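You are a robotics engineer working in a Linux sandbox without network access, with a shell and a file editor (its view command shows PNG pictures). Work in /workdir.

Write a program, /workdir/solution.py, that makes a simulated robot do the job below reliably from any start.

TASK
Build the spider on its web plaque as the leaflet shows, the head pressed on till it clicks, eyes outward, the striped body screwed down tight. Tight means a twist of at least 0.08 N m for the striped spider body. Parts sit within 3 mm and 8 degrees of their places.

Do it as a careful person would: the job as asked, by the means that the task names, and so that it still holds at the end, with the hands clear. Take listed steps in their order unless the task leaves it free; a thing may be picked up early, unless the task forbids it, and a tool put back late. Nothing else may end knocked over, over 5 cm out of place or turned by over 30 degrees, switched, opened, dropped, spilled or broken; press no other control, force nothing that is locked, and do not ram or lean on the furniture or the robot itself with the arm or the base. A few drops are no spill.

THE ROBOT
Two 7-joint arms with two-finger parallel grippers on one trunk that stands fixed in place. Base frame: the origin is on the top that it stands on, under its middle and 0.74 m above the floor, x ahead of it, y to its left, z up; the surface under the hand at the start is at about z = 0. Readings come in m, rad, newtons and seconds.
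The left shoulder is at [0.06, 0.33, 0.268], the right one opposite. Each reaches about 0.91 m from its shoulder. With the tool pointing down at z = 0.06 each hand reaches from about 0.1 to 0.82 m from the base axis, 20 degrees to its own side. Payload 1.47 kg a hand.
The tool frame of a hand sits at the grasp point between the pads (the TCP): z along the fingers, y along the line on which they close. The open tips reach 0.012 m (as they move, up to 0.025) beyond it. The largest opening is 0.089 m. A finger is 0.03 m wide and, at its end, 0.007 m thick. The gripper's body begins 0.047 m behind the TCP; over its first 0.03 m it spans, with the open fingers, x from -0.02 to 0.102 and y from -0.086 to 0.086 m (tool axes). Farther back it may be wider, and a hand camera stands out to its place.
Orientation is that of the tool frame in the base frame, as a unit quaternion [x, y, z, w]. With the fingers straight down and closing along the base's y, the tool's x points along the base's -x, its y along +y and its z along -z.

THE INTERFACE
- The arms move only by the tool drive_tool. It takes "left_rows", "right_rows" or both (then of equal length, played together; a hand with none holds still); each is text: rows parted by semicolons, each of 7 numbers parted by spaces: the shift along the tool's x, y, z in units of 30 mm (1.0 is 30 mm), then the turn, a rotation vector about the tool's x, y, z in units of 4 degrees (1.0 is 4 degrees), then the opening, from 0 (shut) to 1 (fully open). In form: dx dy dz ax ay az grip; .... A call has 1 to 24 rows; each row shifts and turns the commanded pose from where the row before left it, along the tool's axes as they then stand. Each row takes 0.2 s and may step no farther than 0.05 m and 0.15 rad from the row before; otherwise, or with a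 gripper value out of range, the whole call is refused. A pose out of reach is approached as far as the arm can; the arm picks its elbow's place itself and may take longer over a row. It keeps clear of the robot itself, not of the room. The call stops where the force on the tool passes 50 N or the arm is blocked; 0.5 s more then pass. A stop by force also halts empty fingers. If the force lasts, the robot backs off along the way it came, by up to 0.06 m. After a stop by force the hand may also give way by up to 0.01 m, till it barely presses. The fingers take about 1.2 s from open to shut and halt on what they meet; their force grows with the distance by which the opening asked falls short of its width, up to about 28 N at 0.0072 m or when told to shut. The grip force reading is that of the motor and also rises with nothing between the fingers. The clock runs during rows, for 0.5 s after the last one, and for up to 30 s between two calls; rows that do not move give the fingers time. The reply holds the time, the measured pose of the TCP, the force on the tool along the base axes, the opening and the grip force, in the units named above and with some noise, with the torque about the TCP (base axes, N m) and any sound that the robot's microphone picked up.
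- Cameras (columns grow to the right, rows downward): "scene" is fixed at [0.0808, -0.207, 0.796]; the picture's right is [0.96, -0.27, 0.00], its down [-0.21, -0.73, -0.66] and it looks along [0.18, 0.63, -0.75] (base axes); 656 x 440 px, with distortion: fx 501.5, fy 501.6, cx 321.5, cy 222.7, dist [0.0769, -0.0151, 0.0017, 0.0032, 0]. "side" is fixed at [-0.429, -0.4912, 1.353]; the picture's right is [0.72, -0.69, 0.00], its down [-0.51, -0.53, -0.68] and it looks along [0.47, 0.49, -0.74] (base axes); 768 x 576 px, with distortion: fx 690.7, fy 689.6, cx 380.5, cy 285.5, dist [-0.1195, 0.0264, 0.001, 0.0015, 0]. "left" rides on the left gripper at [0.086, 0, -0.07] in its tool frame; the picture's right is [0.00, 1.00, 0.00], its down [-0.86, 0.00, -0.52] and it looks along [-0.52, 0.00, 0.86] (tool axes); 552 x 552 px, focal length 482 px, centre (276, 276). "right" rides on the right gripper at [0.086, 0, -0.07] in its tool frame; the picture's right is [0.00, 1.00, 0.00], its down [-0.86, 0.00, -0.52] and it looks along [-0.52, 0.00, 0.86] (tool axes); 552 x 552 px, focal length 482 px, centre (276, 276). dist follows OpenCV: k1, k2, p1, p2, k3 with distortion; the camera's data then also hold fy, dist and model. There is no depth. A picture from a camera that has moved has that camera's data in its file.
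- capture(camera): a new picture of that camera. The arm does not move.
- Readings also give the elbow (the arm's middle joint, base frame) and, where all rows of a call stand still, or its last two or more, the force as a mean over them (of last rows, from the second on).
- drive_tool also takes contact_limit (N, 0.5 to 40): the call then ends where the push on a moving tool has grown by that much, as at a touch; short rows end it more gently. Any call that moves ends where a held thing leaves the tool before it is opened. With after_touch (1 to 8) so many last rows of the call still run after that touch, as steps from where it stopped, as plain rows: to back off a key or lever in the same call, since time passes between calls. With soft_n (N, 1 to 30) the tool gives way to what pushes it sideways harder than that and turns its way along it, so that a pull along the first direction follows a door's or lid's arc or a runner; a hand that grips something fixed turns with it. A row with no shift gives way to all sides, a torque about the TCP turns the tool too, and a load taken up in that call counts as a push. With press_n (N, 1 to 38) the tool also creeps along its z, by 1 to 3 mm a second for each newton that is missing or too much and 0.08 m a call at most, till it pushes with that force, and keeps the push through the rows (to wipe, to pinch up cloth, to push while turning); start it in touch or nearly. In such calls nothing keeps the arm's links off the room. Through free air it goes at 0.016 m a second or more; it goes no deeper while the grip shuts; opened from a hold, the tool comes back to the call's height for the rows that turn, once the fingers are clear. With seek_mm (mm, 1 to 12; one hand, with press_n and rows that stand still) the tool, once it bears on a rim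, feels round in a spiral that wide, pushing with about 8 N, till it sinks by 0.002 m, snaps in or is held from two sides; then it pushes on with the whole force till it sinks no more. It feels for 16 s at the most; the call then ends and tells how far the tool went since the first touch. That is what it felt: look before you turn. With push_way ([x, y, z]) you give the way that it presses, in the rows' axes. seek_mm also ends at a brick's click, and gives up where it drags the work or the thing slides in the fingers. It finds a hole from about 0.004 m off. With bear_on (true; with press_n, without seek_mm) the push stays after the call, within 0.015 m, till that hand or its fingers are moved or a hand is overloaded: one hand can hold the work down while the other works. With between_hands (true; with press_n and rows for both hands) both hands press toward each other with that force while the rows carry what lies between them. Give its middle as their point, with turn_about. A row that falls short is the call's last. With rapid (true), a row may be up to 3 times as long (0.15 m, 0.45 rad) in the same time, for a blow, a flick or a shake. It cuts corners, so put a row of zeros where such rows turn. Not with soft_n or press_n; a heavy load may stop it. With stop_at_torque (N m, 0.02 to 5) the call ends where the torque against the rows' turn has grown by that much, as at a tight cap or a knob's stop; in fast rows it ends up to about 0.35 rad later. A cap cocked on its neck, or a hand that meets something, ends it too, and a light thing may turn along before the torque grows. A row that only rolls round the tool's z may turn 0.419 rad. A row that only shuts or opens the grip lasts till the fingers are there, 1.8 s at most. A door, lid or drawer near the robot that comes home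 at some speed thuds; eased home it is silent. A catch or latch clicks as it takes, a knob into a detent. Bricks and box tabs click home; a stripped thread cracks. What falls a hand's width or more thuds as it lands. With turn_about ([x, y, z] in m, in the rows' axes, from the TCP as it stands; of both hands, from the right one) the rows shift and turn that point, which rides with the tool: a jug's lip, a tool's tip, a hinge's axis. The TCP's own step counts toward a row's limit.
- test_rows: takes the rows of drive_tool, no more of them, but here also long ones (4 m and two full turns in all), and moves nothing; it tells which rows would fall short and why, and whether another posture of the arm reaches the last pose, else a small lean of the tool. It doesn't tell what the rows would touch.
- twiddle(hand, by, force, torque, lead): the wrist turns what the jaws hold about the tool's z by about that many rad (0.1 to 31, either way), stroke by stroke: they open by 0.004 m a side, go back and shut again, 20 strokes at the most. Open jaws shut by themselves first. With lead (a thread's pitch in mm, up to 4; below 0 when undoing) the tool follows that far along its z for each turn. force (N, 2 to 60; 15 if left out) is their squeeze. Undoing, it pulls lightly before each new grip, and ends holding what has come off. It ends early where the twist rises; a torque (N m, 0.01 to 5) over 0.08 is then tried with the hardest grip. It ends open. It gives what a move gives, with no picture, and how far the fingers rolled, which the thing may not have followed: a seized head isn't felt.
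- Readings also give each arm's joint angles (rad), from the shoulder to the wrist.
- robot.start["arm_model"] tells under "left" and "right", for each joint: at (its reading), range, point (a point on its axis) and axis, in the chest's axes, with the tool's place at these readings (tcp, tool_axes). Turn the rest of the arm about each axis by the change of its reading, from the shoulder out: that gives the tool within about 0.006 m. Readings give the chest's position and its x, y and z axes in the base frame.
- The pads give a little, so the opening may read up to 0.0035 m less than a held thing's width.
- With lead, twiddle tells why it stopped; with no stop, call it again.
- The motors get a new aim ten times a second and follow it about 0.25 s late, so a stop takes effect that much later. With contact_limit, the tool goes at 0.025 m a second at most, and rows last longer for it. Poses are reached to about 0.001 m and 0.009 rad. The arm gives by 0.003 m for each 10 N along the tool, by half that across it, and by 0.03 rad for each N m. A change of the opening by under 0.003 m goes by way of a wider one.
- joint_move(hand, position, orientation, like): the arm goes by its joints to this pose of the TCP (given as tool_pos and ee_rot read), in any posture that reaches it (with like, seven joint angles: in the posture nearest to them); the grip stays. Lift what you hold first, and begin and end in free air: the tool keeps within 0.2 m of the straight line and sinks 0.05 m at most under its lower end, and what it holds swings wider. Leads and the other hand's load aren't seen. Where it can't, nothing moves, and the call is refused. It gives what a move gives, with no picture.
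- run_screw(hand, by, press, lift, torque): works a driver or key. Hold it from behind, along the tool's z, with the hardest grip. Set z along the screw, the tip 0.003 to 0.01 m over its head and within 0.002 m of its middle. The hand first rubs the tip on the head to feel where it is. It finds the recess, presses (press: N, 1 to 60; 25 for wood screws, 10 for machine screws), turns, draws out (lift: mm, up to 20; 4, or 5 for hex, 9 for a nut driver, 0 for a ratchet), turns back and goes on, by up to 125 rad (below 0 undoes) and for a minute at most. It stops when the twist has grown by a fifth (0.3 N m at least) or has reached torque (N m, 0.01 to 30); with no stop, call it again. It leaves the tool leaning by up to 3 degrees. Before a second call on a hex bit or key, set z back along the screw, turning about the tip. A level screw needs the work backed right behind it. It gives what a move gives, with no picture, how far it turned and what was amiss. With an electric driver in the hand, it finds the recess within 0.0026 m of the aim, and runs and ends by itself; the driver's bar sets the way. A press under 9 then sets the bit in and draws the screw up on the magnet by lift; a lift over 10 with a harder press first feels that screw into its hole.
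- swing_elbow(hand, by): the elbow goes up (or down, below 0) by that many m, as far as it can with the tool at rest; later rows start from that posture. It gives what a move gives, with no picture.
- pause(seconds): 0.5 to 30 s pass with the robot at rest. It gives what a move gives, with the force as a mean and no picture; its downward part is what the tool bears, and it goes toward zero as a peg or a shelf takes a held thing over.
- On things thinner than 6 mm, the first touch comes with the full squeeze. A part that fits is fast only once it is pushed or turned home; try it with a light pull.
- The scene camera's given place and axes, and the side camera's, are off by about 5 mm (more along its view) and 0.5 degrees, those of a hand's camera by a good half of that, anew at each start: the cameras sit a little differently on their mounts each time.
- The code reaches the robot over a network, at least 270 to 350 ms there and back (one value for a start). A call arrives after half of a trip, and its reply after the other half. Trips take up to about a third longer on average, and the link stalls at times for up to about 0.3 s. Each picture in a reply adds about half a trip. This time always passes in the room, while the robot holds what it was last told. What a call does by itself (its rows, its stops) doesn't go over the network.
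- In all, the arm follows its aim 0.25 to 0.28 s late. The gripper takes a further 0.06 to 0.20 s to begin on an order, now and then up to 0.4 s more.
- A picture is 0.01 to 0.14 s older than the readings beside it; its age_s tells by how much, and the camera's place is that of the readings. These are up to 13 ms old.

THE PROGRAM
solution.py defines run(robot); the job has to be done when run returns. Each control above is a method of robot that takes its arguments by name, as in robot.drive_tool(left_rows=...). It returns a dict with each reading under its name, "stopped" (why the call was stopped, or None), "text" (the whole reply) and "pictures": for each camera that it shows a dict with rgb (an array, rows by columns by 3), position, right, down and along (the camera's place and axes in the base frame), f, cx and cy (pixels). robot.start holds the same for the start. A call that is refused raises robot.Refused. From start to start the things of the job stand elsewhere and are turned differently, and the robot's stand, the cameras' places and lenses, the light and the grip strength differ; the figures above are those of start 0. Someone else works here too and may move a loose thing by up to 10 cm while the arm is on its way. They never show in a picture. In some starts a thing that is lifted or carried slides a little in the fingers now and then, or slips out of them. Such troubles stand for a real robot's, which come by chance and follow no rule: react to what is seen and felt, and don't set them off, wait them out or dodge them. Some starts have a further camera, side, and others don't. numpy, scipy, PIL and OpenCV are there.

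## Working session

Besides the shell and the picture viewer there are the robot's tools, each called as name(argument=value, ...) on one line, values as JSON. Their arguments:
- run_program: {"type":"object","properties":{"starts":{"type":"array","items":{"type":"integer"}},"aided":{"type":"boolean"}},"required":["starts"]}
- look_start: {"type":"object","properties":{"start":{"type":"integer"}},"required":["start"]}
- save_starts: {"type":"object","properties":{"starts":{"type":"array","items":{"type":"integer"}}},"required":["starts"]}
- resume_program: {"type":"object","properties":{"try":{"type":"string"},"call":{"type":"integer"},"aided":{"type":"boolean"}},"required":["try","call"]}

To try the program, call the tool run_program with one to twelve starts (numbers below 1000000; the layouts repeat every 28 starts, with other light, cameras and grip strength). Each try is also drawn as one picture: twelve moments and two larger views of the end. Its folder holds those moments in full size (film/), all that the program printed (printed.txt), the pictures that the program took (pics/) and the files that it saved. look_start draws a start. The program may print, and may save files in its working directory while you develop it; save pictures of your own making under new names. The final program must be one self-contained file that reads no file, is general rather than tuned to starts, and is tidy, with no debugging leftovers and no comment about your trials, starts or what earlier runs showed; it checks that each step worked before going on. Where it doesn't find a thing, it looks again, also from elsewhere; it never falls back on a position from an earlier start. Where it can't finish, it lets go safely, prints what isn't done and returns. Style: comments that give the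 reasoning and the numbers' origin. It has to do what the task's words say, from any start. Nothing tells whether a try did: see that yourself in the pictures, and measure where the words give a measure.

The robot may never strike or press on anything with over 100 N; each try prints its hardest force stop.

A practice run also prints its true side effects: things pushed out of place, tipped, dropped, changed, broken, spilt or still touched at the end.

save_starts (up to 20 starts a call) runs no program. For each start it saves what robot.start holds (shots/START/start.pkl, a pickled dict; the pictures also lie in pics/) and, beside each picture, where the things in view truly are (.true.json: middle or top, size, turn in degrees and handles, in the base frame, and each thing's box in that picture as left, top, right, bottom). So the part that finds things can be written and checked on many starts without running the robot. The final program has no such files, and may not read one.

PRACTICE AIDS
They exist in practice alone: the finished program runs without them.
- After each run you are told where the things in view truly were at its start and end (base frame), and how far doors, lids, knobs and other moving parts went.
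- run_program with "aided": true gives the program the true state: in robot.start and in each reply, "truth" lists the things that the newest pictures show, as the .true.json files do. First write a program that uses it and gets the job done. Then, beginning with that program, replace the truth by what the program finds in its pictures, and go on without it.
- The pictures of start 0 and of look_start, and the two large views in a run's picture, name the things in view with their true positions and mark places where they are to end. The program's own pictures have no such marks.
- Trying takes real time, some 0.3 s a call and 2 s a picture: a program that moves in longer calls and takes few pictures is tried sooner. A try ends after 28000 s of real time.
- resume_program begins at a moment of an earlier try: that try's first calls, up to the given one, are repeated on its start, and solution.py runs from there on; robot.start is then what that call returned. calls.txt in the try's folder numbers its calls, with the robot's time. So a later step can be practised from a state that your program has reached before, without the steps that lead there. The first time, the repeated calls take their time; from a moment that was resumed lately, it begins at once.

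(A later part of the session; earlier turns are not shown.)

run_program(starts=[222,250,278,306])

```text
start 222: the program ran to its end; ended at 441 s after 445 calls; force stops 0; side effects: none; picture: runs/038_start222/film.png
truly, at the start (base frame, m): web plaque middle [0.283, 0.154, 0.02], turned -89.0 degrees; long spider leg middle [0.112, 0.124, 0.021], turned -176.0 degrees; long spider leg middle [0.424, 0.223, 0.021], turned 85.0 degrees; long spider leg middle [0.134, -0.021, 0.021], turned -93.0 degrees; long spider leg middle [0.399, 0.315, 0.021], turned 12.0 degrees; short spider leg middle [0.272, -0.089, 0.019], turned -14.0 degrees; short spider leg middle [0.137, -0.115, 0.019], turned 80.0 degrees; short spider leg middle [0.269, -0.028, 0.023], turned -179.0 degrees; short spider leg middle [0.143, 0.214, 0.019], turned -40.0 degrees; spider head middle [0.039, 0.175, 0.014], turned -170.0 degrees; striped spider body middle [0.397, -0.047, 0.021], turned -25.0 degrees; spider leaflet middle [0.556, 0.162, 0.133], turned -88.0 degrees; flat skeleton foot middle [0.36, -0.22, 0.006], turned -93.0 degrees; long leg holder middle [0.24, 0.334, 0.007], turned 90.0 degrees; short leg holder middle [0.24, -0.014, 0.007], turned -90.0 degrees; shin bone middle [0.28, -0.22, 0.006], turned -76.0 degrees
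truly, at the end (base frame, m): web plaque middle [0.283, 0.154, 0.02], turned -89.0 degrees; long spider leg middle [0.112, 0.124, 0.021], turned -176.0 degrees; long spider leg middle [0.424, 0.223, 0.021], turned 85.0 degrees; long spider leg middle [0.134, -0.021, 0.021], turned -93.0 degrees; long spider leg middle [0.399, 0.315, 0.021], turned 12.0 degrees; short spider leg middle [0.272, -0.089, 0.019], turned -14.0 degrees; short spider leg middle [0.137, -0.115, 0.019], turned 80.0 degrees; short spider leg middle [0.269, -0.028, 0.023], turned -179.0 degrees; short spider leg middle [0.143, 0.214, 0.019], turned -40.0 degrees; spider head middle [0.04, 0.177, 0.014], turned -171.0 degrees; striped spider body middle [0.397, -0.047, 0.021], turned -25.0 degrees; long leg holder middle [0.24, 0.334, 0.007], turned 90.0 degrees; short leg holder middle [0.24, -0.014, 0.007], turned -90.0 degrees; flat skeleton hand middle [0.28, -0.275, 0.006], turned -96.0 degrees; coffin plaque middle [0.29, -0.41, 0.01], turned -90.0 degrees; upper arm bone middle [0.36, -0.275, 0.006], turned -97.0 degrees
is no room to put it down.
Trying again, as there is no room to put it down.
Trying again, as there is no room to put it down.
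Trying again, as there is no room to put it down.
Trying again, as there is no room to put it down.
Trying again, as there is no room to put it down.
Trying again, as there is no room to put it down.
Trying again, as there is no room to put it down.
Trying again, as there is no room to put it down.
Trying again, as there is no room to put it down.
Trying again, as there is no room to put it down.
Trying again, as there is no room to put it down.
Trying again, as there is no room to put it down.
Trying again, as there is no room to put it down.
Trying again, as there is no room to put it down.
Trying again, as there is no room to put it down.
Trying again, as there is no room to put it down.
Trying again, as there is no room to put it down.
Trying again, as there is no room to put it down.
Trying again, as there is no room to put it down.
Trying again, as there is no room to put it down.
Trying again, as there is no room to put it down.
Trying again, as there is no room to put it down.
Trying again, as there is no room to put it down.
Trying again, as there is no room to put it down.
Trying again, as there is no room to put it down.
Trying again, as there is no room to put it down.
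Trying again, as there is no room to put it down.
Trying again, as there is no room to put it down.
Trying again, as there is no room to put it down.
Trying again, as there is no room to put it down.
Trying again, as there is no room to put it down.
Trying again, as there is no room to put it down.
Trying again, as there is no room to put it down.
Trying again, as there is no room to put it down.
Trying again, as there is no room to put it down.
Trying again, as there is no room to put it down.
Trying again, as there is no room to put it down.
Trying again, as there is no room to put it down.
Trying again, as there is no room to put it down.
Trying again, as there is no room to put it down.
Trying again, as there is no room to put it down.
Trying again, as there is no room to put it down.
Trying again, as there is no room to put it down.
Trying again, as there is no room to put it down.
Trying again, as there is no room to put it down.
Trying again, as there is no room to put it down.
Not done: too much went wrong.  Not in place: head, short leg, short leg, short leg, short leg, long leg, long leg, long leg, long leg, body. The body is not screwed tight.

start 250: the program ran to its end; ended at 702 s after 291 calls; force stops 0; side effects: none; picture: runs/038_start250/film.png
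truly, at the start (base frame, m): web plaque middle [0.283, 0.154, 0.02], turned -89.0 degrees; long spider leg middle [0.112, 0.124, 0.021], turned -176.0 degrees; long spider leg middle [0.424, 0.223, 0.021], turned 85.0 degrees; long spider leg middle [0.134, -0.021, 0.021], turned -93.0 degrees; long spider leg middle [0.399, 0.315, 0.021], turned 12.0 degrees; short spider leg middle [0.272, -0.089, 0.019], turned -14.0 degrees; short spider leg middle [0.137, -0.115, 0.019], turned 80.0 degrees; short spider leg middle [0.269, -0.028, 0.023], turned -179.0 degrees; short spider leg middle [0.143, 0.214, 0.019], turned -40.0 degrees; spider head middle [0.039, 0.175, 0.014], turned -170.0 degrees; striped spider body middle [0.397, -0.047, 0.021], turned -25.0 degrees; spider leaflet middle [0.556, 0.162, 0.133], turned -88.0 degrees; long leg holder middle [0.24, 0.334, 0.007], turned 90.0 degrees; short leg holder middle [0.24, -0.014, 0.007], turned -90.0 degrees; flat skeleton foot middle [0.36, -0.22, 0.006], turned -93.0 degrees; shin bone middle [0.28, -0.22, 0.006], turned -76.0 degrees
truly, at the end (base frame, m): web plaque middle [0.288, 0.151, 0.02], turned -89.0 degrees; long spider leg middle [0.334, 0.125, 0.029], turned -30.0 degrees; long spider leg middle [0.249, 0.115, 0.029], turned -137.0 degrees; long spider leg middle [0.333, 0.179, 0.029], turned 31.0 degrees; long spider leg middle [0.248, 0.186, 0.029], turned 139.0 degrees; short spider leg middle [0.277, 0.196, 0.027], turned 102.0 degrees; short spider leg middle [0.306, 0.194, 0.027], turned 66.0 degrees; short spider leg middle [0.307, 0.109, 0.027], turned -66.0 degrees; short spider leg middle [0.279, 0.105, 0.027], turned -101.0 degrees; spider head middle [0.24, 0.15, 0.022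], turned -89.0 degrees; striped spider body middle [0.288, 0.151, 0.051], turned 66.0 degrees; short leg holder middle [0.24, -0.014, 0.007], turned -90.0 degrees; long leg holder middle [0.24, 0.334, 0.007], turned 90.0 degrees; spider leaflet middle [0.556, 0.162, 0.133], turned -88.0 degrees; flat skeleton hand middle [0.28, -0.275, 0.006], turned -96.0 degrees; coffin plaque middle [0.29, -0.41, 0.01], turned -90.0 degrees
The spider is built.  Its body bore a twist of 0.32 N m.

start 278: the program ran to its end; ended at 816 s after 327 calls; force stops 0; side effects: none; picture: runs/038_start278/film.png
truly, at the start (base frame, m): web plaque middle [0.283, 0.154, 0.02], turned -89.0 degrees; long spider leg middle [0.112, 0.124, 0.021], turned -176.0 degrees; long spider leg middle [0.424, 0.223, 0.021], turned 85.0 degrees; long spider leg middle [0.134, -0.021, 0.021], turned -93.0 degrees; long spider leg middle [0.399, 0.315, 0.021], turned 12.0 degrees; short spider leg middle [0.272, -0.089, 0.019], turned -14.0 degrees; short spider leg middle [0.137, -0.115, 0.019], turned 80.0 degrees; short spider leg middle [0.269, -0.028, 0.023], turned -179.0 degrees; short spider leg middle [0.143, 0.214, 0.019], turned -40.0 degrees; spider head middle [0.039, 0.175, 0.014], turned -170.0 degrees; striped spider body middle [0.397, -0.047, 0.021], turned -25.0 degrees; spider leaflet middle [0.556, 0.162, 0.133], turned -88.0 degrees; long leg holder middle [0.24, 0.334, 0.007], turned 90.0 degrees; short leg holder middle [0.24, -0.014, 0.007], turned -90.0 degrees; flat skeleton foot middle [0.36, -0.22, 0.006], turned -93.0 degrees; shin bone middle [0.28, -0.22, 0.006], turned -76.0 degrees
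truly, at the end (base frame, m): web plaque middle [0.286, 0.151, 0.02], turned -90.0 degrees; long spider leg middle [0.332, 0.124, 0.029], turned -30.0 degrees; long spider leg middle [0.247, 0.115, 0.029], turned -138.0 degrees; long spider leg middle [0.332, 0.178, 0.029], turned 30.0 degrees; long spider leg middle [0.247, 0.186, 0.029], turned 138.0 degrees; short spider leg middle [0.276, 0.196, 0.027], turned 101.0 degrees; short spider leg middle [0.305, 0.193, 0.027], turned 66.0 degrees; short spider leg middle [0.305, 0.108, 0.027], turned -66.0 degrees; short spider leg middle [0.277, 0.105, 0.027], turned -102.0 degrees; spider head middle [0.238, 0.151, 0.022], turned -90.0 degrees; striped spider body middle [0.286, 0.151, 0.051], turned 65.0 degrees; short leg holder middle [0.24, -0.014, 0.007], turned -90.0 degrees; long leg holder middle [0.24, 0.334, 0.007], turned 90.0 degrees; spider leaflet middle [0.556, 0.162, 0.133], turned -88.0 degrees; flat skeleton hand middle [0.28, -0.275, 0.006], turned -96.0 degrees; coffin plaque middle [0.29, -0.41, 0.01], turned -90.0 degrees
Trying again, as it is not where it was.
The spider is built.  Its body bore a twist of 0.44 N m.

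start 306: the program ran to its end; ended at 718 s after 302 calls; force stops 0; side effects: none; picture: runs/038_start306/film.png
truly, at the start (base frame, m): web plaque middle [0.283, 0.154, 0.02], turned -89.0 degrees; long spider leg middle [0.112, 0.124, 0.021], turned -176.0 degrees; long spider leg middle [0.424, 0.223, 0.021], turned 85.0 degrees; long spider leg middle [0.134, -0.021, 0.021], turned -93.0 degrees; long spider leg middle [0.399, 0.315, 0.021], turned 12.0 degrees; short spider leg middle [0.272, -0.089, 0.019], turned -14.0 degrees; short spider leg middle [0.137, -0.115, 0.019], turned 80.0 degrees; short spider leg middle [0.269, -0.028, 0.023], turned -179.0 degrees; short spider leg middle [0.143, 0.214, 0.019], turned -40.0 degrees; spider head middle [0.039, 0.175, 0.014], turned -170.0 degrees; striped spider body middle [0.397, -0.047, 0.021], turned -25.0 degrees; spider leaflet middle [0.556, 0.162, 0.133], turned -88.0 degrees; long leg holder middle [0.24, 0.334, 0.007], turned 90.0 degrees; flat skeleton foot middle [0.36, -0.22, 0.006], turned -93.0 degrees; short leg holder middle [0.24, -0.014, 0.007], turned -90.0 degrees; upper arm bone middle [0.36, -0.275, 0.006], turned -97.0 degrees
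truly, at the end (base frame, m): web plaque middle [0.286, 0.151, 0.02], turned -89.0 degrees; long spider leg middle [0.332, 0.125, 0.029], turned -29.0 degrees; long spider leg middle [0.247, 0.115, 0.029], turned -137.0 degrees; long spider leg middle [0.332, 0.179, 0.029], turned 31.0 degrees; long spider leg middle [0.246, 0.186, 0.029], turned 139.0 degrees; short spider leg middle [0.276, 0.196, 0.027], turned 102.0 degrees; short spider leg middle [0.305, 0.194, 0.027], turned 66.0 degrees; short spider leg middle [0.305, 0.11, 0.027], turned -66.0 degrees; short spider leg middle [0.277, 0.105, 0.027], turned -101.0 degrees; spider head middle [0.238, 0.151, 0.022], turned -90.0 degrees; striped spider body middle [0.286, 0.151, 0.051], turned 65.0 degrees; short leg holder middle [0.24, -0.014, 0.007], turned -90.0 degrees; long leg holder middle [0.24, 0.334, 0.007], turned 90.0 degrees; spider leaflet middle [0.556, 0.162, 0.133], turned -88.0 degrees; flat skeleton hand middle [0.28, -0.275, 0.006], turned -96.0 degrees; coffin plaque middle [0.29, -0.41, 0.01], turned -90.0 degrees
The spider is built.  Its body bore a twist of 0.36 N m.
```

```bash
cd /workdir; grep -v "no room to put" runs/038_start222/log.txt | cut -c1-420 | head -60; for r in runs/038_*; do echo "== $r" $(grep -E "SETBACK|SLIPPED|refused|no route|other posture|blocked|leant" $r/log.txt | grep -v "None " | sed 's/  */ /g; s/\[.*//' | cut -c1-90 | uniq -f1 | head -12 | tr '\n' ';'); done
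```

```text
    2 room 0.492 [array([460., 160.,   0.,   0.,   0.,   2.]), array([ 676., -264.,    0.,    0.,    0.,   -6.])]
   31 [0] calibrated [-0.7  0.7 -4.6 -0.4 -0.6  0.5] [283.3 153.7   0.    0.    0.    0.3] 0.26
   33 [1] notice [('long', 0.84, 424, 223, 35), ('head', 0.36, 412, 320, 13)]
   39 [2] notice [('short', 0.93, 272, -90, 30), ('long', 0.93, 402, 315, 35), ('short', 0.9, 145, 214, 30), ('long', 0.86, 426, 223, 35), ('body', 0.81, 395, -48, 20), ('short', 0.49, 266, -49, 7), ('head', 0.37, 134, -16, 13), ('long', 0.36, 110, 129, 35), ('long', 0.32, 138, -21, 35)]
   53 [3] notice [('short', 0.93, 272, -88, 30), ('short', 0.9, 145, 214, 30), ('long', 0.86, 426, 223, 35), ('short', 0.76, 264, -29, 31), ('head', 0.36, 74, 3, 13), ('head', 0.36, 146, 207, 13), ('long', 0.3, 83, 36, 36)]
   66 [4] notice [('long', 0.98, 112, 124, 37), ('long', 0.94, 133, -23, 35), ('head', 0.87, 40, 175, 13), ('short', 0.87, 135, -114, 30), ('short', 0.86, 146, 213, 30), ('head', 0.37, 134, -16, 13), ('head', 0.36, 74, 3, 13), ('long', 0.3, 83, 36, 36)]
   67 room 0.492 [array([460., 160.,   0.,   0.,   0.,   2.]), array([ 676., -264.,    0.,    0.,    0.,   -6.])]
   80 [5] notice [('long', 0.98, 112, 124, 37), ('head', 0.91, 40, 175, 13), ('head', 0.3, 133, 221, 13)]
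  122 [6] fetch head [ 40.2 174.8   0.    0.1  -0.1  99.9] slant 0.087 grasp [  2.    0.   30.  173.9  46.6  -0. ] q [ 0.887 -0.361  0.634  2.826 -2.787 -0.646  0.321] change [ 0.7  0.4  0.  -0.  -0.1 -0.4] 0.736
  127 shut 0.028 [-0.7  0.5  0.  -0.  -0.1  0. ] [0.  0.4 0.1]
  134 refused [ 0.876 -0.422  0.614  2.819 -2.772 -0.712  0.278] [ 1.25  0.49 -0.65  1.63 -2.82 -1.13  0.16] [0.022] rows: None
  136 refused [ 0.876 -0.422  0.614  2.819 -2.772 -0.712  0.278] [ 1.25  0.49 -0.65  1.63 -2.82 -1.13  0.68] [0.022] rows: None
  138 refused [ 0.876 -0.422  0.614  2.819 -2.772 -0.712  0.278] [ 1.24  0.49 -0.64  1.62 -2.83 -1.13 -0.36] [0.022] rows: None
  140 refused [ 0.876 -0.422  0.614  2.819 -2.772 -0.712  0.278] [ 1.26  0.5  -0.66  1.63 -2.81 -1.13  1.2 ] [0.022] rows: None
  142 refused [ 0.876 -0.422  0.614  2.819 -2.772 -0.712  0.278] [ 1.25  0.49 -0.65  1.63 -2.82 -1.13  0.52] [0.022] rows: None
  144 refused [ 0.876 -0.422  0.614  2.819 -2.772 -0.712  0.278] [ 1.24  0.49 -0.64  1.63 -2.83 -1.13 -0.  ] [0.022] rows: None
  147 refused [ 0.876 -0.422  0.614  2.819 -2.772 -0.712  0.278] [ 1.25  0.49 -0.65  1.63 -2.82 -1.13  0.16] [0.022] rows: None
  149 refused [ 0.876 -0.422  0.614  2.819 -2.772 -0.712  0.278] [ 1.25  0.49 -0.65  1.63 -2.82 -1.13  0.68] [0.022] rows: None
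  153 refused [ 0.876 -0.422  0.614  2.819 -2.772 -0.712  0.278] [ 1.24  0.49 -0.64  1.62 -2.83 -1.13 -0.36] [0.022] rows: None
  154 refused [ 0.876 -0.422  0.614  2.819 -2.772 -0.712  0.278] [ 1.26  0.5  -0.66  1.63 -2.81 -1.13  1.2 ] [0.022] rows: None
  157 refused [ 0.876 -0.422  0.614  2.819 -2.772 -0.712  0.278] [ 1.25  0.49 -0.65  1.63 -2.82 -1.13  0.52] [0.022] rows: None
  159 refused [ 0.876 -0.422  0.614  2.819 -2.772 -0.712  0.278] [ 1.24  0.49 -0.64  1.63 -2.83 -1.13 -0.  ] [0.022] rows: None
  163 refused [ 0.876 -0.422  0.614  2.819 -2.772 -0.712  0.278] [ 1.25  0.49 -0.65  1.63 -2.82 -1.13  0.16] [0.022] rows: None
  165 refused [ 0.876 -0.422  0.614  2.819 -2.772 -0.712  0.278] [ 1.25  0.49 -0.65  1.63 -2.82 -1.13  0.68] [0.022] rows: None
  167 refused [ 0.876 -0.422  0.614  2.819 -2.772 -0.712  0.278] [ 1.24  0.49 -0.64  1.62 -2.83 -1.13 -0.36] [0.022] rows: None
  169 refused [ 0.876 -0.422  0.614  2.819 -2.772 -0.712  0.278] [ 1.26  0.5  -0.66  1.63 -2.81 -1.13  1.2 ] [0.022] rows: None
  172 refused [ 0.876 -0.422  0.614  2.819 -2.772 -0.712  0.278] [ 1.25  0.49 -0.65  1.63 -2.82 -1.13  0.52] [0.022] rows: None
  175 refused [ 0.876 -0.422  0.614  2.819 -2.772 -0.712  0.278] [ 1.24  0.49 -0.64  1.63 -2.83 -1.13 -0.  ] [0.022] rows: None
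  179 refused [ 0.876 -0.422  0.614  2.819 -2.772 -0.712  0.278] [ 1.25  0.49 -0.65  1.63 -2.82 -1.13  0.16] [0.022] rows: None
  182 refused [ 0.876 -0.422  0.614  2.819 -2.772 -0.712  0.278] [ 1.25  0.49 -0.65  1.63 -2.82 -1.13  0.68] [0.022] rows: None
  183 refused [ 0.876 -0.422  0.614  2.819 -2.772 -0.712  0.278] [ 1.24  0.49 -0.64  1.62 -2.83 -1.13 -0.36] [0.022] rows: None
  186 refused [ 0.876 -0.422  0.614  2.819 -2.772 -0.712  0.278] [ 1.26  0.5  -0.66  1.63 -2.81 -1.13  1.2 ] [0.022] rows: None
  188 refused [ 0.876 -0.422  0.614  2.819 -2.772 -0.712  0.278] [ 1.25  0.49 -0.65  1.63 -2.82 -1.13  0.52] [0.022] rows: None
  191 refused [ 0.876 -0.422  0.614  2.819 -2.772 -0.712  0.278] [ 1.24  0.49 -0.64  1.63 -2.83 -1.13 -0.  ] [0.022] rows: None
  195 refused [ 0.876 -0.422  0.614  2.819 -2.772 -0.712  0.278] [ 1.25  0.49 -0.65  1.63 -2.82 -1.13  0.16] [0.022] rows: None
  198 refused [ 0.876 -0.422  0.614  2.819 -2.772 -0.712  0.278] [ 1.25  0.49 -0.65  1.63 -2.82 -1.13  0.68] [0.022] rows: None
  201 refused [ 0.876 -0.422  0.614  2.819 -2.772 -0.712  0.278] [ 1.24  0.49 -0.64  1.62 -2.83 -1.13 -0.36] [0.022] rows: None
  203 refused [ 0.876 -0.422  0.614  2.819 -2.772 -0.712  0.278] [ 1.26  0.5  -0.66  1.63 -2.81 -1.13  1.2 ] [0.022] rows: None
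  208 refused [ 0.876 -0.422  0.614  2.819 -2.772 -0.712  0.278] [ 1.25  0.49 -0.65  1.63 -2.82 -1.13  0.52] [0.022] rows: None
  211 refused [ 0.876 -0.422  0.614  2.819 -2.772 -0.712  0.278] [ 1.24  0.49 -0.64  1.63 -2.83 -1.13 -0.  ] [0.022] rows: None
  217 refused [ 0.876 -0.422  0.614  2.819 -2.772 -0.712  0.278] [ 1.25  0.49 -0.65  1.63 -2.82 -1.13  0.16] [0.022] rows: None
  221 refused [ 0.876 -0.422  0.614  2.819 -2.772 -0.712  0.278] [ 1.25  0.49 -0.65  1.63 -2.82 -1.13  0.68] [0.022] rows: None
  223 refused [ 0.876 -0.422  0.614  2.819 -2.772 -0.712  0.278] [ 1.24  0.49 -0.64  1.62 -2.83 -1.13 -0.36] [0.022] rows: None
  225 refused [ 0.876 -0.422  0.614  2.819 -2.772 -0.712  0.278] [ 1.26  0.5  -0.66  1.63 -2.81 -1.13  1.2 ] [0.022] rows: None
  228 refused [ 0.876 -0.422  0.614  2.819 -2.772 -0.712  0.278] [ 1.25  0.49 -0.65  1.63 -2.82 -1.13  0.52] [0.022] rows: None
  230 refused [ 0.876 -0.422  0.614  2.819 -2.772 -0.712  0.278] [ 1.24  0.49 -0.64  1.63 -2.83 -1.13 -0.  ] [0.022] rows: None
  234 refused [ 0.876 -0.422  0.614  2.819 -2.772 -0.712  0.278] [ 1.25  0.49 -0.65  1.63 -2.82 -1.13  0.16] [0.022] rows: None
  237 refused [ 0.876 -0.422  0.614  2.819 -2.772 -0.712  0.278] [ 1.25  0.49 -0.65  1.63 -2.82 -1.13  0.68] [0.022] rows: None
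  239 refused [ 0.876 -0.422  0.614  2.819 -2.772 -0.712  0.278] [ 1.24  0.49 -0.64  1.62 -2.83 -1.13 -0.36] [0.022] rows: None
  242 refused [ 0.876 -0.422  0.614  2.819 -2.772 -0.712  0.278] [ 1.26  0.5  -0.66  1.63 -2.81 -1.13  1.2 ] [0.022] rows: None
  245 refused [ 0.876 -0.422  0.614  2.819 -2.772 -0.712  0.278] [ 1.25  0.49 -0.65  1.63 -2.82 -1.13  0.52] [0.022] rows: None
  248 refused [ 0.876 -0.422  0.614  2.819 -2.772 -0.712  0.278] [ 1.24  0.49 -0.64  1.63 -2.83 -1.13 -0.  ] [0.022] rows: None
  253 refused [ 0.876 -0.422  0.614  2.819 -2.772 -0.712  0.278] [ 1.25  0.49 -0.65  1.63 -2.82 -1.13  0.16] [0.022] rows: None
  256 refused [ 0.876 -0.422  0.614  2.819 -2.772 -0.712  0.278] [ 1.25  0.49 -0.65  1.63 -2.82 -1.13  0.68] [0.022] rows: None
  259 refused [ 0.876 -0.422  0.614  2.819 -2.772 -0.712  0.278] [ 1.24  0.49 -0.64  1.62 -2.83 -1.13 -0.36] [0.022] rows: None
  261 refused [ 0.876 -0.422  0.614  2.819 -2.772 -0.712  0.278] [ 1.26  0.5  -0.66  1.63 -2.81 -1.13  1.2 ] [0.022] rows: None
  263 refused [ 0.876 -0.422  0.614  2.819 -2.772 -0.712  0.278] [ 1.25  0.49 -0.65  1.63 -2.82 -1.13  0.52] [0.022] rows: None
  266 refused [ 0.876 -0.422  0.614  2.819 -2.772 -0.712  0.278] [ 1.24  0.49 -0.64  1.63 -2.83 -1.13 -0.  ] [0.022] rows: None
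  269 refused [ 0.876 -0.422  0.614  2.819 -2.772 -0.712  0.278] [ 1.25  0.49 -0.65  1.63 -2.82 -1.13  0.16] [0.022] rows: None
  272 refused [ 0.876 -0.422  0.614  2.819 -2.772 -0.712  0.278] [ 1.25  0.49 -0.65  1.63 -2.82 -1.13  0.68] [0.022] rows: None
== runs/038_start222 134 refused ; 144 SETBACK there is no room to put it down; 147 refused ; 159 SETBACK there is no room to put it down; 163 refused ; 175 SETBACK there is no room to put it down; 179 refused ; 191 SETBACK there is no room to put it down; 195 refused ; 211 SETBACK there is no room to put it down; 217 refused ; 230 SETBACK there is no room to put it down;
== runs/038_start250 150 refused ;
== runs/038_start278 139 SETBACK it is not where it was; 298 other posture ;
== runs/038_start306
```

View /workdir/runs/038_start222/film.png

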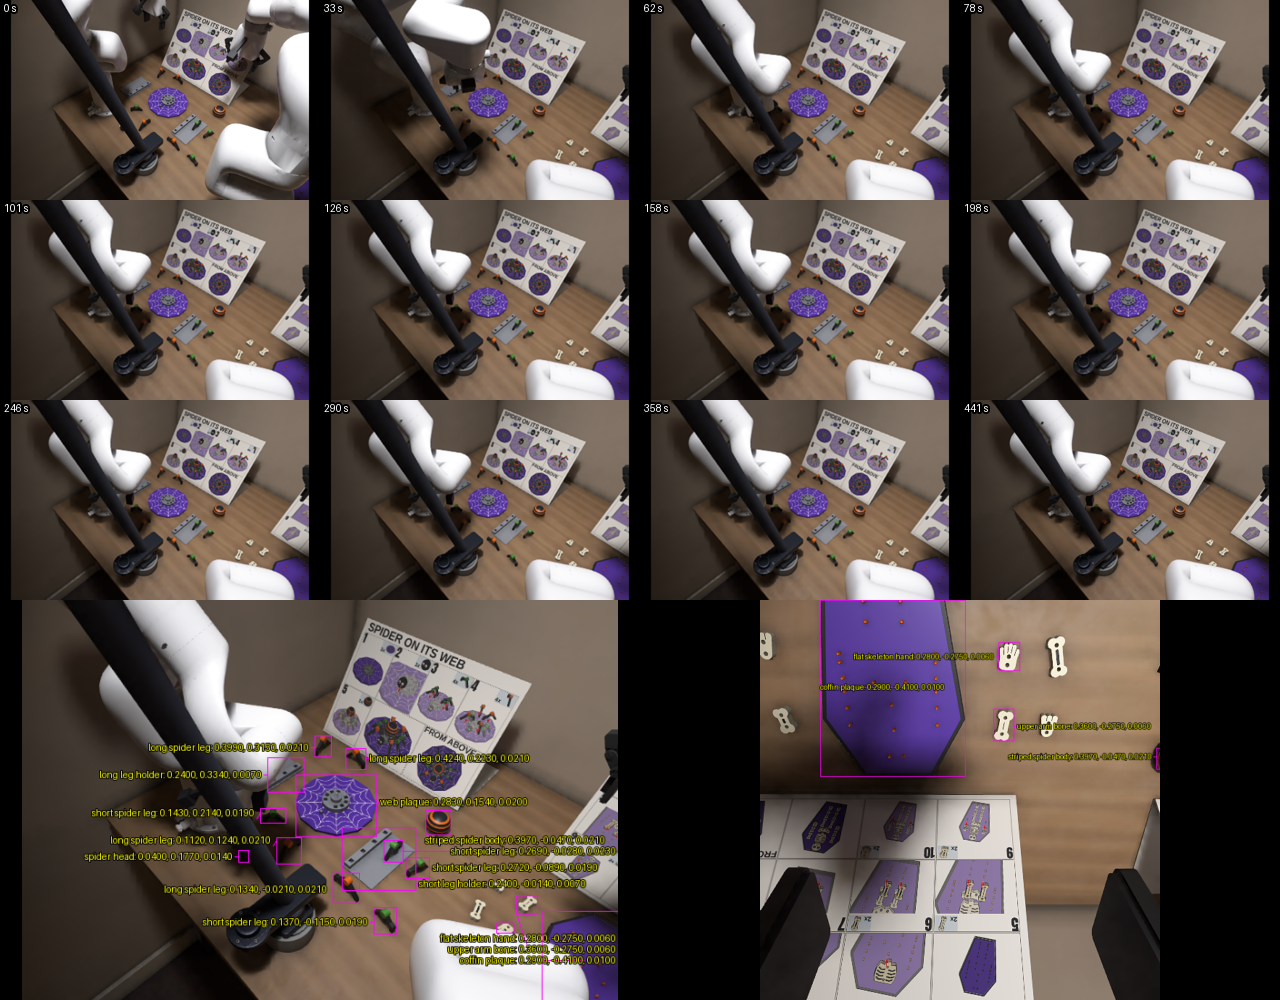

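```bash
cd /workdir; cat src/20_arm.py; ls runs | tail -20
```

```text
# ---------------------------------------------------------------------------------------------------------------
# Moving an arm
# ---------------------------------------------------------------------------------------------------------------

# The largest opening, and the units of drive_tool's rows.
FULL_GAP = 0.089
ROW_SHIFT, ROW_TURN = 0.03, 4 * DEG
# The hand camera as given: it looks 31 degrees off the fingers.  Its x is the picture's right, its z the view.
CAMERA_MOUNT = shift(0.086, 0, -0.07) @ spin(y=-np.arctan2(0.517, 0.856)) @ spin(z=np.pi / 2)
# Joint moves do not end with the wrist (joint 6) nearly straight, nor pass through straight with a thing in the hand.
BENT = 0.22
# Nothing on the table stands higher than this, but for the spider's body once it is on.
TRAVEL_FLOOR = 0.05


def strain(q):
    """How much each posture is to be shunned: joints near their ends, twisted links, a wrist that is bent backward."""
    q = np.atleast_2d(q)
    twist, bend = np.abs(q[:, 2]), q[:, 5]
    return (4 * np.maximum(0.35 - joint_room(q), 0) + 0.5 * np.abs(q[:, 4]) + 0.3 * twist
            + 3 * np.maximum(twist - 1, 0) + 4 * np.maximum(0.5 - np.abs(bend), 0) + 2.0 * (bend < 0))


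class Arm:
    """One arm: plans its way round the room by joint moves, and makes short straight moves by rows."""

    def __init__(self, robot, hand, room):
        self.robot, self.hand, self.room = robot, hand, room
        self.chain = Chain(hand)
        self.other = None                 # the other Arm
        self.reading = robot.start
        self.halted = False               # whether the last call was stopped or fell short
        self.bias = np.zeros(3)           # where the hand camera's data put the tool, less where its reading does
        self.aim = self.tool              # rows go on from the commanded pose, which may be some mm off the measured
        self.opening = 1.0
        self.load = NOTHING               # what it holds, as spheres in the tool frame
        self.least_gap = -np.inf          # with the fingers nearer than this, the load is gone
        self.trail = []                   # the postures from which the last joint moves began
        self.random = np.random.default_rng(0)

    def read(self, name):
        return self.reading[f"{self.hand}_{name}"]

    @property
    def q(self):
        return np.array(self.read("joint angles"))

    @property
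    def tool(self):
        return pose(self.read("tool_pos") + self.bias, Rotation.from_quat(self.read("ee_rot")).as_rotvec())

    def anchor(self, seen):
        """Take the tool to be where the latest picture has it: the two differ by about 1 mm, as the posture has it."""
        change = seen[:3, 3] - self.tool[:3, 3]
        self.bias = self.bias + change
        self.aim = shift(*change) @ self.aim

    @property
    def gap(self):
        return self.read("finger_gap")

    @property
    def force(self):
        return np.array(self.read("force"))

    def slack(self, q, gap=None, margin=10 * MM, things=None, load=None, floor=0.0):
        """For each posture, how much clearance is left over; below zero it comes too near to something.

        The hand needs `margin`.  The links need 22 mm from the room: their shapes are only known to about 10 mm, and
        a joint move leaves the elbow about as far from where it was asked to be.
        """
        q = np.atleast_2d(q)
        if len(q) > 300:
            return np.concatenate([self.slack(q[i:i + 300], gap, margin, things, load, floor)
                                   for i in range(0, len(q), 300)])
        things = self.room.things if things is None else things
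        in_hand = np.vstack([hand_spheres(self.gap if gap is None else gap), self.load if load is None else load])
        centres, radii, link = self.chain.spheres(q, in_hand)

        def of(*links):
            chosen = np.isin(link, links)
            return centres[:, chosen], radii[chosen]

        theirs, their_radii, _ = self.other.chain.spheres(self.other.q, hand_spheres(self.other.gap))
        robot = np.vstack([self.room.mast, np.c_[theirs[0], their_radii]])
        own = SELF_MARGIN + max(0.6 * margin, 1.5 * MM)
        left = [self.room.distance(*of(7), floor) - margin, self.room.distance(*of(6), 0.07) - max(margin, 8 * MM),
                self.room.distance(*of(2, 3, 4, 5), 0.07) - 22 * MM,
                nearest(*of(2, 3, 4, 5, 6, 7), robot[:, :3], robot[:, 3]) - 20 * MM,
                nearest(*of(6, 7), *of(0, 1, 2)) - own, nearest(*of(5), *of(0, 1, 2)) - own - 12 * MM,
                nearest(*of(7), *of(3, 4, 5)) - own - 8 * MM, 0.3 * (joint_room(q) - 0.06)]
        if len(things):
            left.append(nearest(*of(7), things[:, :3], things[:, 3]) - margin)
        return np.min(left, 0)

    def _may_end(self, q):
        """Whether joint moves from here can end in each of these postures.

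        The robot keeps to the posture that it is given only with the elbow high, and with joints 1 and 3 out of line.
        """
        tilt, twist, bend = q[..., 1], np.abs(q[..., 2]), q[..., 5]
        kept = (tilt > 0.25 * twist - 0.95) & (tilt < 1.3 - 0.25 * twist) & ((np.abs(tilt) > 0.07) | (twist < 0.7))
        return kept & (np.abs(bend) > BENT) & ((bend * self.q[5] > 0) | (len(self.load) == 0))

    def _clear(self, a, b, ends, **how):
        """Whether the straight way in joint space is clear.  Near its two ends the hand may be closer to things."""
        way = np.linspace(a, b, int(np.abs(b - a).max() / 0.025) + 2)
        need = np.zeros(len(way))
        for end, spare in ends:
            need = np.minimum(need, spare + 0.03 * np.abs(way - end).max(1))
        coarse = slice(None, None, 6)
        return np.all(self.slack(way[coarse], **how) >= need[coarse]) and np.all(self.slack(way, **how) >= need)

    def route(self, goal, **how):
        """Postures to pass on the way to the goal (two trees grown toward each other), or None."""
        start = self.q
        ends = [(q, min(self.slack(q, **how)[0], 0) - MM) for q in (start, goal)]
        if self._clear(start, goal, ends, **how):
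            return [goal]
        trees = [[[start]], [[goal]]]
        # The likeliest ways out are to rise from either end, and to go back the way the arm came.
        hints = [[], []]
        for end, height in product((0, 1), (0.05, 0.1, 0.16)):
            raised = self.chain.follow(trees[end][0][0], shift(z=height) @ self.chain.tool(trees[end][0][0]))
            hints[end] += [] if raised is None else [raised[-1]]
        hints[0] += self.trail[::-1]
        for attempt in range(500):
            here, there = trees[attempt % 2], trees[1 - attempt % 2]
            if hints[attempt % 2]:
                sample, stride = hints[attempt % 2].pop(0), np.inf
            else:
                sample = start + (goal - start) * self.random.random() + self.random.normal(0, 0.25 + attempt / 200, 7)
                stride = 0.9
            branch = min(here, key=lambda b: np.linalg.norm(b[-1] - sample))
            step = sample - branch[-1]
            new = branch[-1] + step * min(1, stride / (np.linalg.norm(step) + 1e-9))
            if not self._may_end(new) or self.slack(new, **how)[0] < 0 or not self._clear(branch[-1], new, ends, **how):
                continue
            here.append(branch + [new])
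            for twig in sorted(there, key=lambda b: np.linalg.norm(b[-1] - new))[:2]:
                if self._clear(new, twig[-1], ends, **how):
                    way = here[-1] + twig[::-1]
                    return self._shortened(way if attempt % 2 == 0 else way[::-1], ends, **how)
        return None

    def _shortened(self, way, ends, **how):
        out, i = [], 0
        while i < len(way) - 1:
            i = next(j for j in range(len(way) - 1, i, -1) if j == i + 1 or self._clear(way[i], way[j], ends, **how))
            out.append(way[i])
        return out

    def _pieces(self, a, b):
        """Cut a stretch up till joint_move takes it.

        The tool may stray 0.2 m from the line and sink 0.05 m, and what it holds has to turn by about the shortest way.
        """
        way = np.linspace(a, b, 13)
        tools = [self.chain.tool(q) for q in way]
        at = np.array([T[:3, 3] for T in tools])
        stray = np.linalg.norm(at - np.linspace(at[0], at[-1], 13), axis=1).max()
        swing = gap_between(tools[0] @ pose(turn=turn_of(inverse(tools[0]) @ tools[-1]) / 2), tools[6])[1]
        if stray < 0.13 and at[:, 2].min() > min(at[0, 2], at[-1, 2]) - 0.035 and (swing < 0.3 or len(self.load) == 0):
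            return [b]
        cut = min(way[2:-2], key=lambda q: np.linalg.norm(2 * q - a - b) + 100 * max(BENT - abs(q[5]), 0)
                  + 10 * (not self._may_end(q)))
        return self._pieces(a, cut) + self._pieces(cut, b)

    def _joint_move(self, q):
        T = self.chain.tool(q)
        self._note(self.robot.joint_move(hand=self.hand, position=T[:3, 3].tolist(), like=q.tolist(),
                                         orientation=Rotation.from_matrix(T[:3, :3]).as_quat().tolist()),
                   shift(*self.bias) @ T)

    def _stride(self, q, floor):
        """One joint move.  Close to the column the robot refuses these, but rows along the same way may do."""
        start = self.q
        self.trail = self.trail[-9:] + [start]
        try:
            self._joint_move(q)
        except self.robot.Refused:
            way, at = np.linspace(self.q, q, int(np.abs(q - self.q).max() / 0.4) + 2)[1:], self.q
            stations = [shift(*self.bias) @ self.chain.tool(w) for w in way]
            for T in stations:
                at = at if at is None else self.clear_to(T, at, margin=3 * MM, floor=floor - 0.012)
            log("refused", self.q, q.round(2), self.slack(q), "rows:", at)
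            return at is not None and all(self.move(T) for T in stations) and gap_between(self.tool, T)[0] < 0.01
        if self.reading["stopped"]:       # it has met something: go back a little the way it came
            with suppress(self.robot.Refused):
                self._joint_move(self.q + (start - self.q) * min(1, 0.25 / (np.abs(start - self.q).max() + 1e-6)))
            raise Setback("the arm met something on its way")
        return not self.halted

    def travel(self, goal, floor=TRAVEL_FLOOR):
        """Bring the tool to where this posture has it.  False if there is no clear way, or the robot refuses."""
        for _ in range(3):
            way = self.route(goal, margin=12 * MM, floor=floor)
            if way is None:
                log("no route", self.q, goal.round(2))
                return False
            stops = [q for a, b in zip([self.q] + way, way) for q in self._pieces(a, b)]
            for q in stops:
                if not self._stride(q, floor):
                    return False
                if q is not stops[-1] and np.abs(self.q - q).max() > 0.15:
                    log("other posture", self.q, q.round(2))
                    break                 # the robot took another posture, so the rest of the way is planned anew
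            else:
                return True
        return False

    def options(self, poses, lead=lambda q, T: q, **how):
        """Clear postures for any of these poses, the easiest first and unlike each other, as (posture, pose) pairs.

        Each pose comes with a cost, or with two: for a wrist that is bent forward and one that is bent backward.
        `lead` gives for each posture the one from which it is to be approached, or None if there is none.
        """
        sets = [self.chain.postures(shift(*-self.bias) @ T) for _, T in poses]
        q, which = np.vstack(sets + [np.zeros((0, 7))]), np.repeat(np.arange(len(sets)), [len(s) for s in sets])
        # The outer joints move less of the arm, so their travel counts for less.
        cost = np.linalg.norm((q - self.q) * [1, 1, .7, 1, .7, .7, .25], axis=1) + strain(q)
        cost += np.array([np.broadcast_to(extra, 2) for extra, _ in poses]).reshape(-1, 2)[which, (q[:, 5] < 0) * 1]
        cost[~self._may_end(q)] = np.inf
        order = np.argsort(cost)[:np.isfinite(cost).sum()]
        tried = []
        for first in range(0, len(order), 120):
            batch = order[first:first + 120]
            slack = self.slack(q[batch], **how)
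            for i in batch[slack >= 0][np.argsort((cost[batch] + 80 * np.maximum(0.012 - slack, 0))[slack >= 0])]:
                if len(tried) == 40:
                    return
                if all(np.abs(q[i] - other).max() > apart for other, apart in tried):
                    start = lead(q[i], poses[which[i]][1])
                    tried.append((q[i], 0.12 if start is None else 0.4))
                    if start is not None:
                        yield start, poses[which[i]][1]

    def go(self, poses, floor=TRAVEL_FLOOR):
        """Go to whichever of these (cost, pose) pairs is easiest.  Returns the pose, or None."""
        ways = islice(self.options(poses, margin=12 * MM, floor=floor), 6)
        return next((T for q, T in ways if self.travel(q, floor)), None)

    def clear_to(self, T, q=None, spare=0.0, **how):
        """The posture at T if the rows from the posture q (or from here) to T are clear, else None."""
        way = self.chain.follow(self.q if q is None else q, shift(*-self.bias) @ T)
        return way[-1] if way is not None and self.slack(way, **how).min() >= -spare else None

    def ways_in(self, poses, around, **how):
        """Ways to work at one of these (cost, pose) pairs, the easiest first.

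        `around` gives for a pose those from which the hand comes and to which it leaves by rows.  Each way is the
        posture at the first of these, and the pose.
        """
        def lead(q, T):
            first, *others = around(T)
            start = self.clear_to(first, q, **how)
            usable = start is not None and start[5] * q[5] > 0 and self._may_end(start)
            return start if usable and all(self.clear_to(other, q, **how) is not None for other in others) else None

        poses = sorted(poses, key=lambda p: np.min(p[0] + np.array([0, 2])))
        for first in range(0, len(poses), 12):
            yield from islice(self.options(poses[first:first + 12], lead, **how), 4)

    def enter(self, poses, around, **how):
        """Go to where one of these ways begins.  Gives its pose, or None."""
        ways = islice(self.ways_in(poses, around, **how), 6)
        return next((T for q, T in ways if self.travel(q) and self.clear_to(T, spare=4 * MM, **how) is not None), None)

    def _note(self, reply, aim=None):
        """Take in a reply.  Fingers that have shut further than the load is wide have lost it."""
        self.reading = reply
        self.halted = bool(reply["stopped"]) or "out of reach" in reply["text"]
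        self.aim = self.tool if aim is None or self.halted else aim
        log_reply(reply, self)  # log
        if self.gap < self.least_gap:
            raise Slipped("it slipped out of the fingers")
        return reply

    def rows(self, T, step=0.03, turn=0.12):
        """Rows that lead straight from the commanded pose to T, within the 24 rows and 0.15 rad a row allowed."""
        D = inverse(self.aim) @ T
        count = int(max(np.linalg.norm(D[:3, 3]) / step, np.linalg.norm(turn_of(D)) / turn, 0.01) - 1e-6) + 1
        count = min(count, 22)
        part = turn_of(D) / count
        return [np.r_[spin(*(part * k))[:3, :3].T @ D[:3, 3] / count / ROW_SHIFT, part / ROW_TURN, self.opening]
                for k in range(count)]

    def _text(self, rows):
        return {f"{self.hand}_rows": "; ".join(" ".join(f"{v:.5f}" for v in row) for row in rows)}

    def drive(self, rows, aim=None, **how):
        return self._note(self.robot.drive_tool(**self._text(rows), **how), aim)

    def still(self, count=1):
        return [np.r_[np.zeros(6), self.opening]] * count

    def move(self, T, step=0.03, **how):
        """Straight to T.  True if nothing stopped it."""
        self.drive(self.rows(T, step), T, **how)
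        return not self.halted

    def settle(self, T, within=0.6 * MM, tries=2):
        """Bring the measured pose onto T.  The joints move in steps of 0.1 degrees, so it can take a few nudges."""
        for attempt in range(tries):
            error = T @ inverse(self.tool)
            miss = T[:3, 3] - self.tool[:3, 3]
            if np.linalg.norm(miss * [1, 1, 0.4]) < within and np.linalg.norm(turn_of(error)) < 0.5 * DEG:
                return True
            gain = 1.0 if attempt == 0 else 0.7
            aim = spin(*(gain * turn_of(error))) @ self.aim
            aim[:3, 3] = self.aim[:3, 3] + gain * miss
            if not self.move(aim):
                break
        return False

    def grip(self, gap):
        self.opening = float(np.clip(gap / FULL_GAP, 0, 1))
        return self.drive(self.still(), self.aim)
036_start210
036_start211
036_start212
036_start213
037_start203
037_start209
037_start214
037_start215
037_start216
037_start217
037_start218
037_start219
037_start220
037_start221
037_start222
037_start223
038_start222
038_start250
038_start278
038_start306
```

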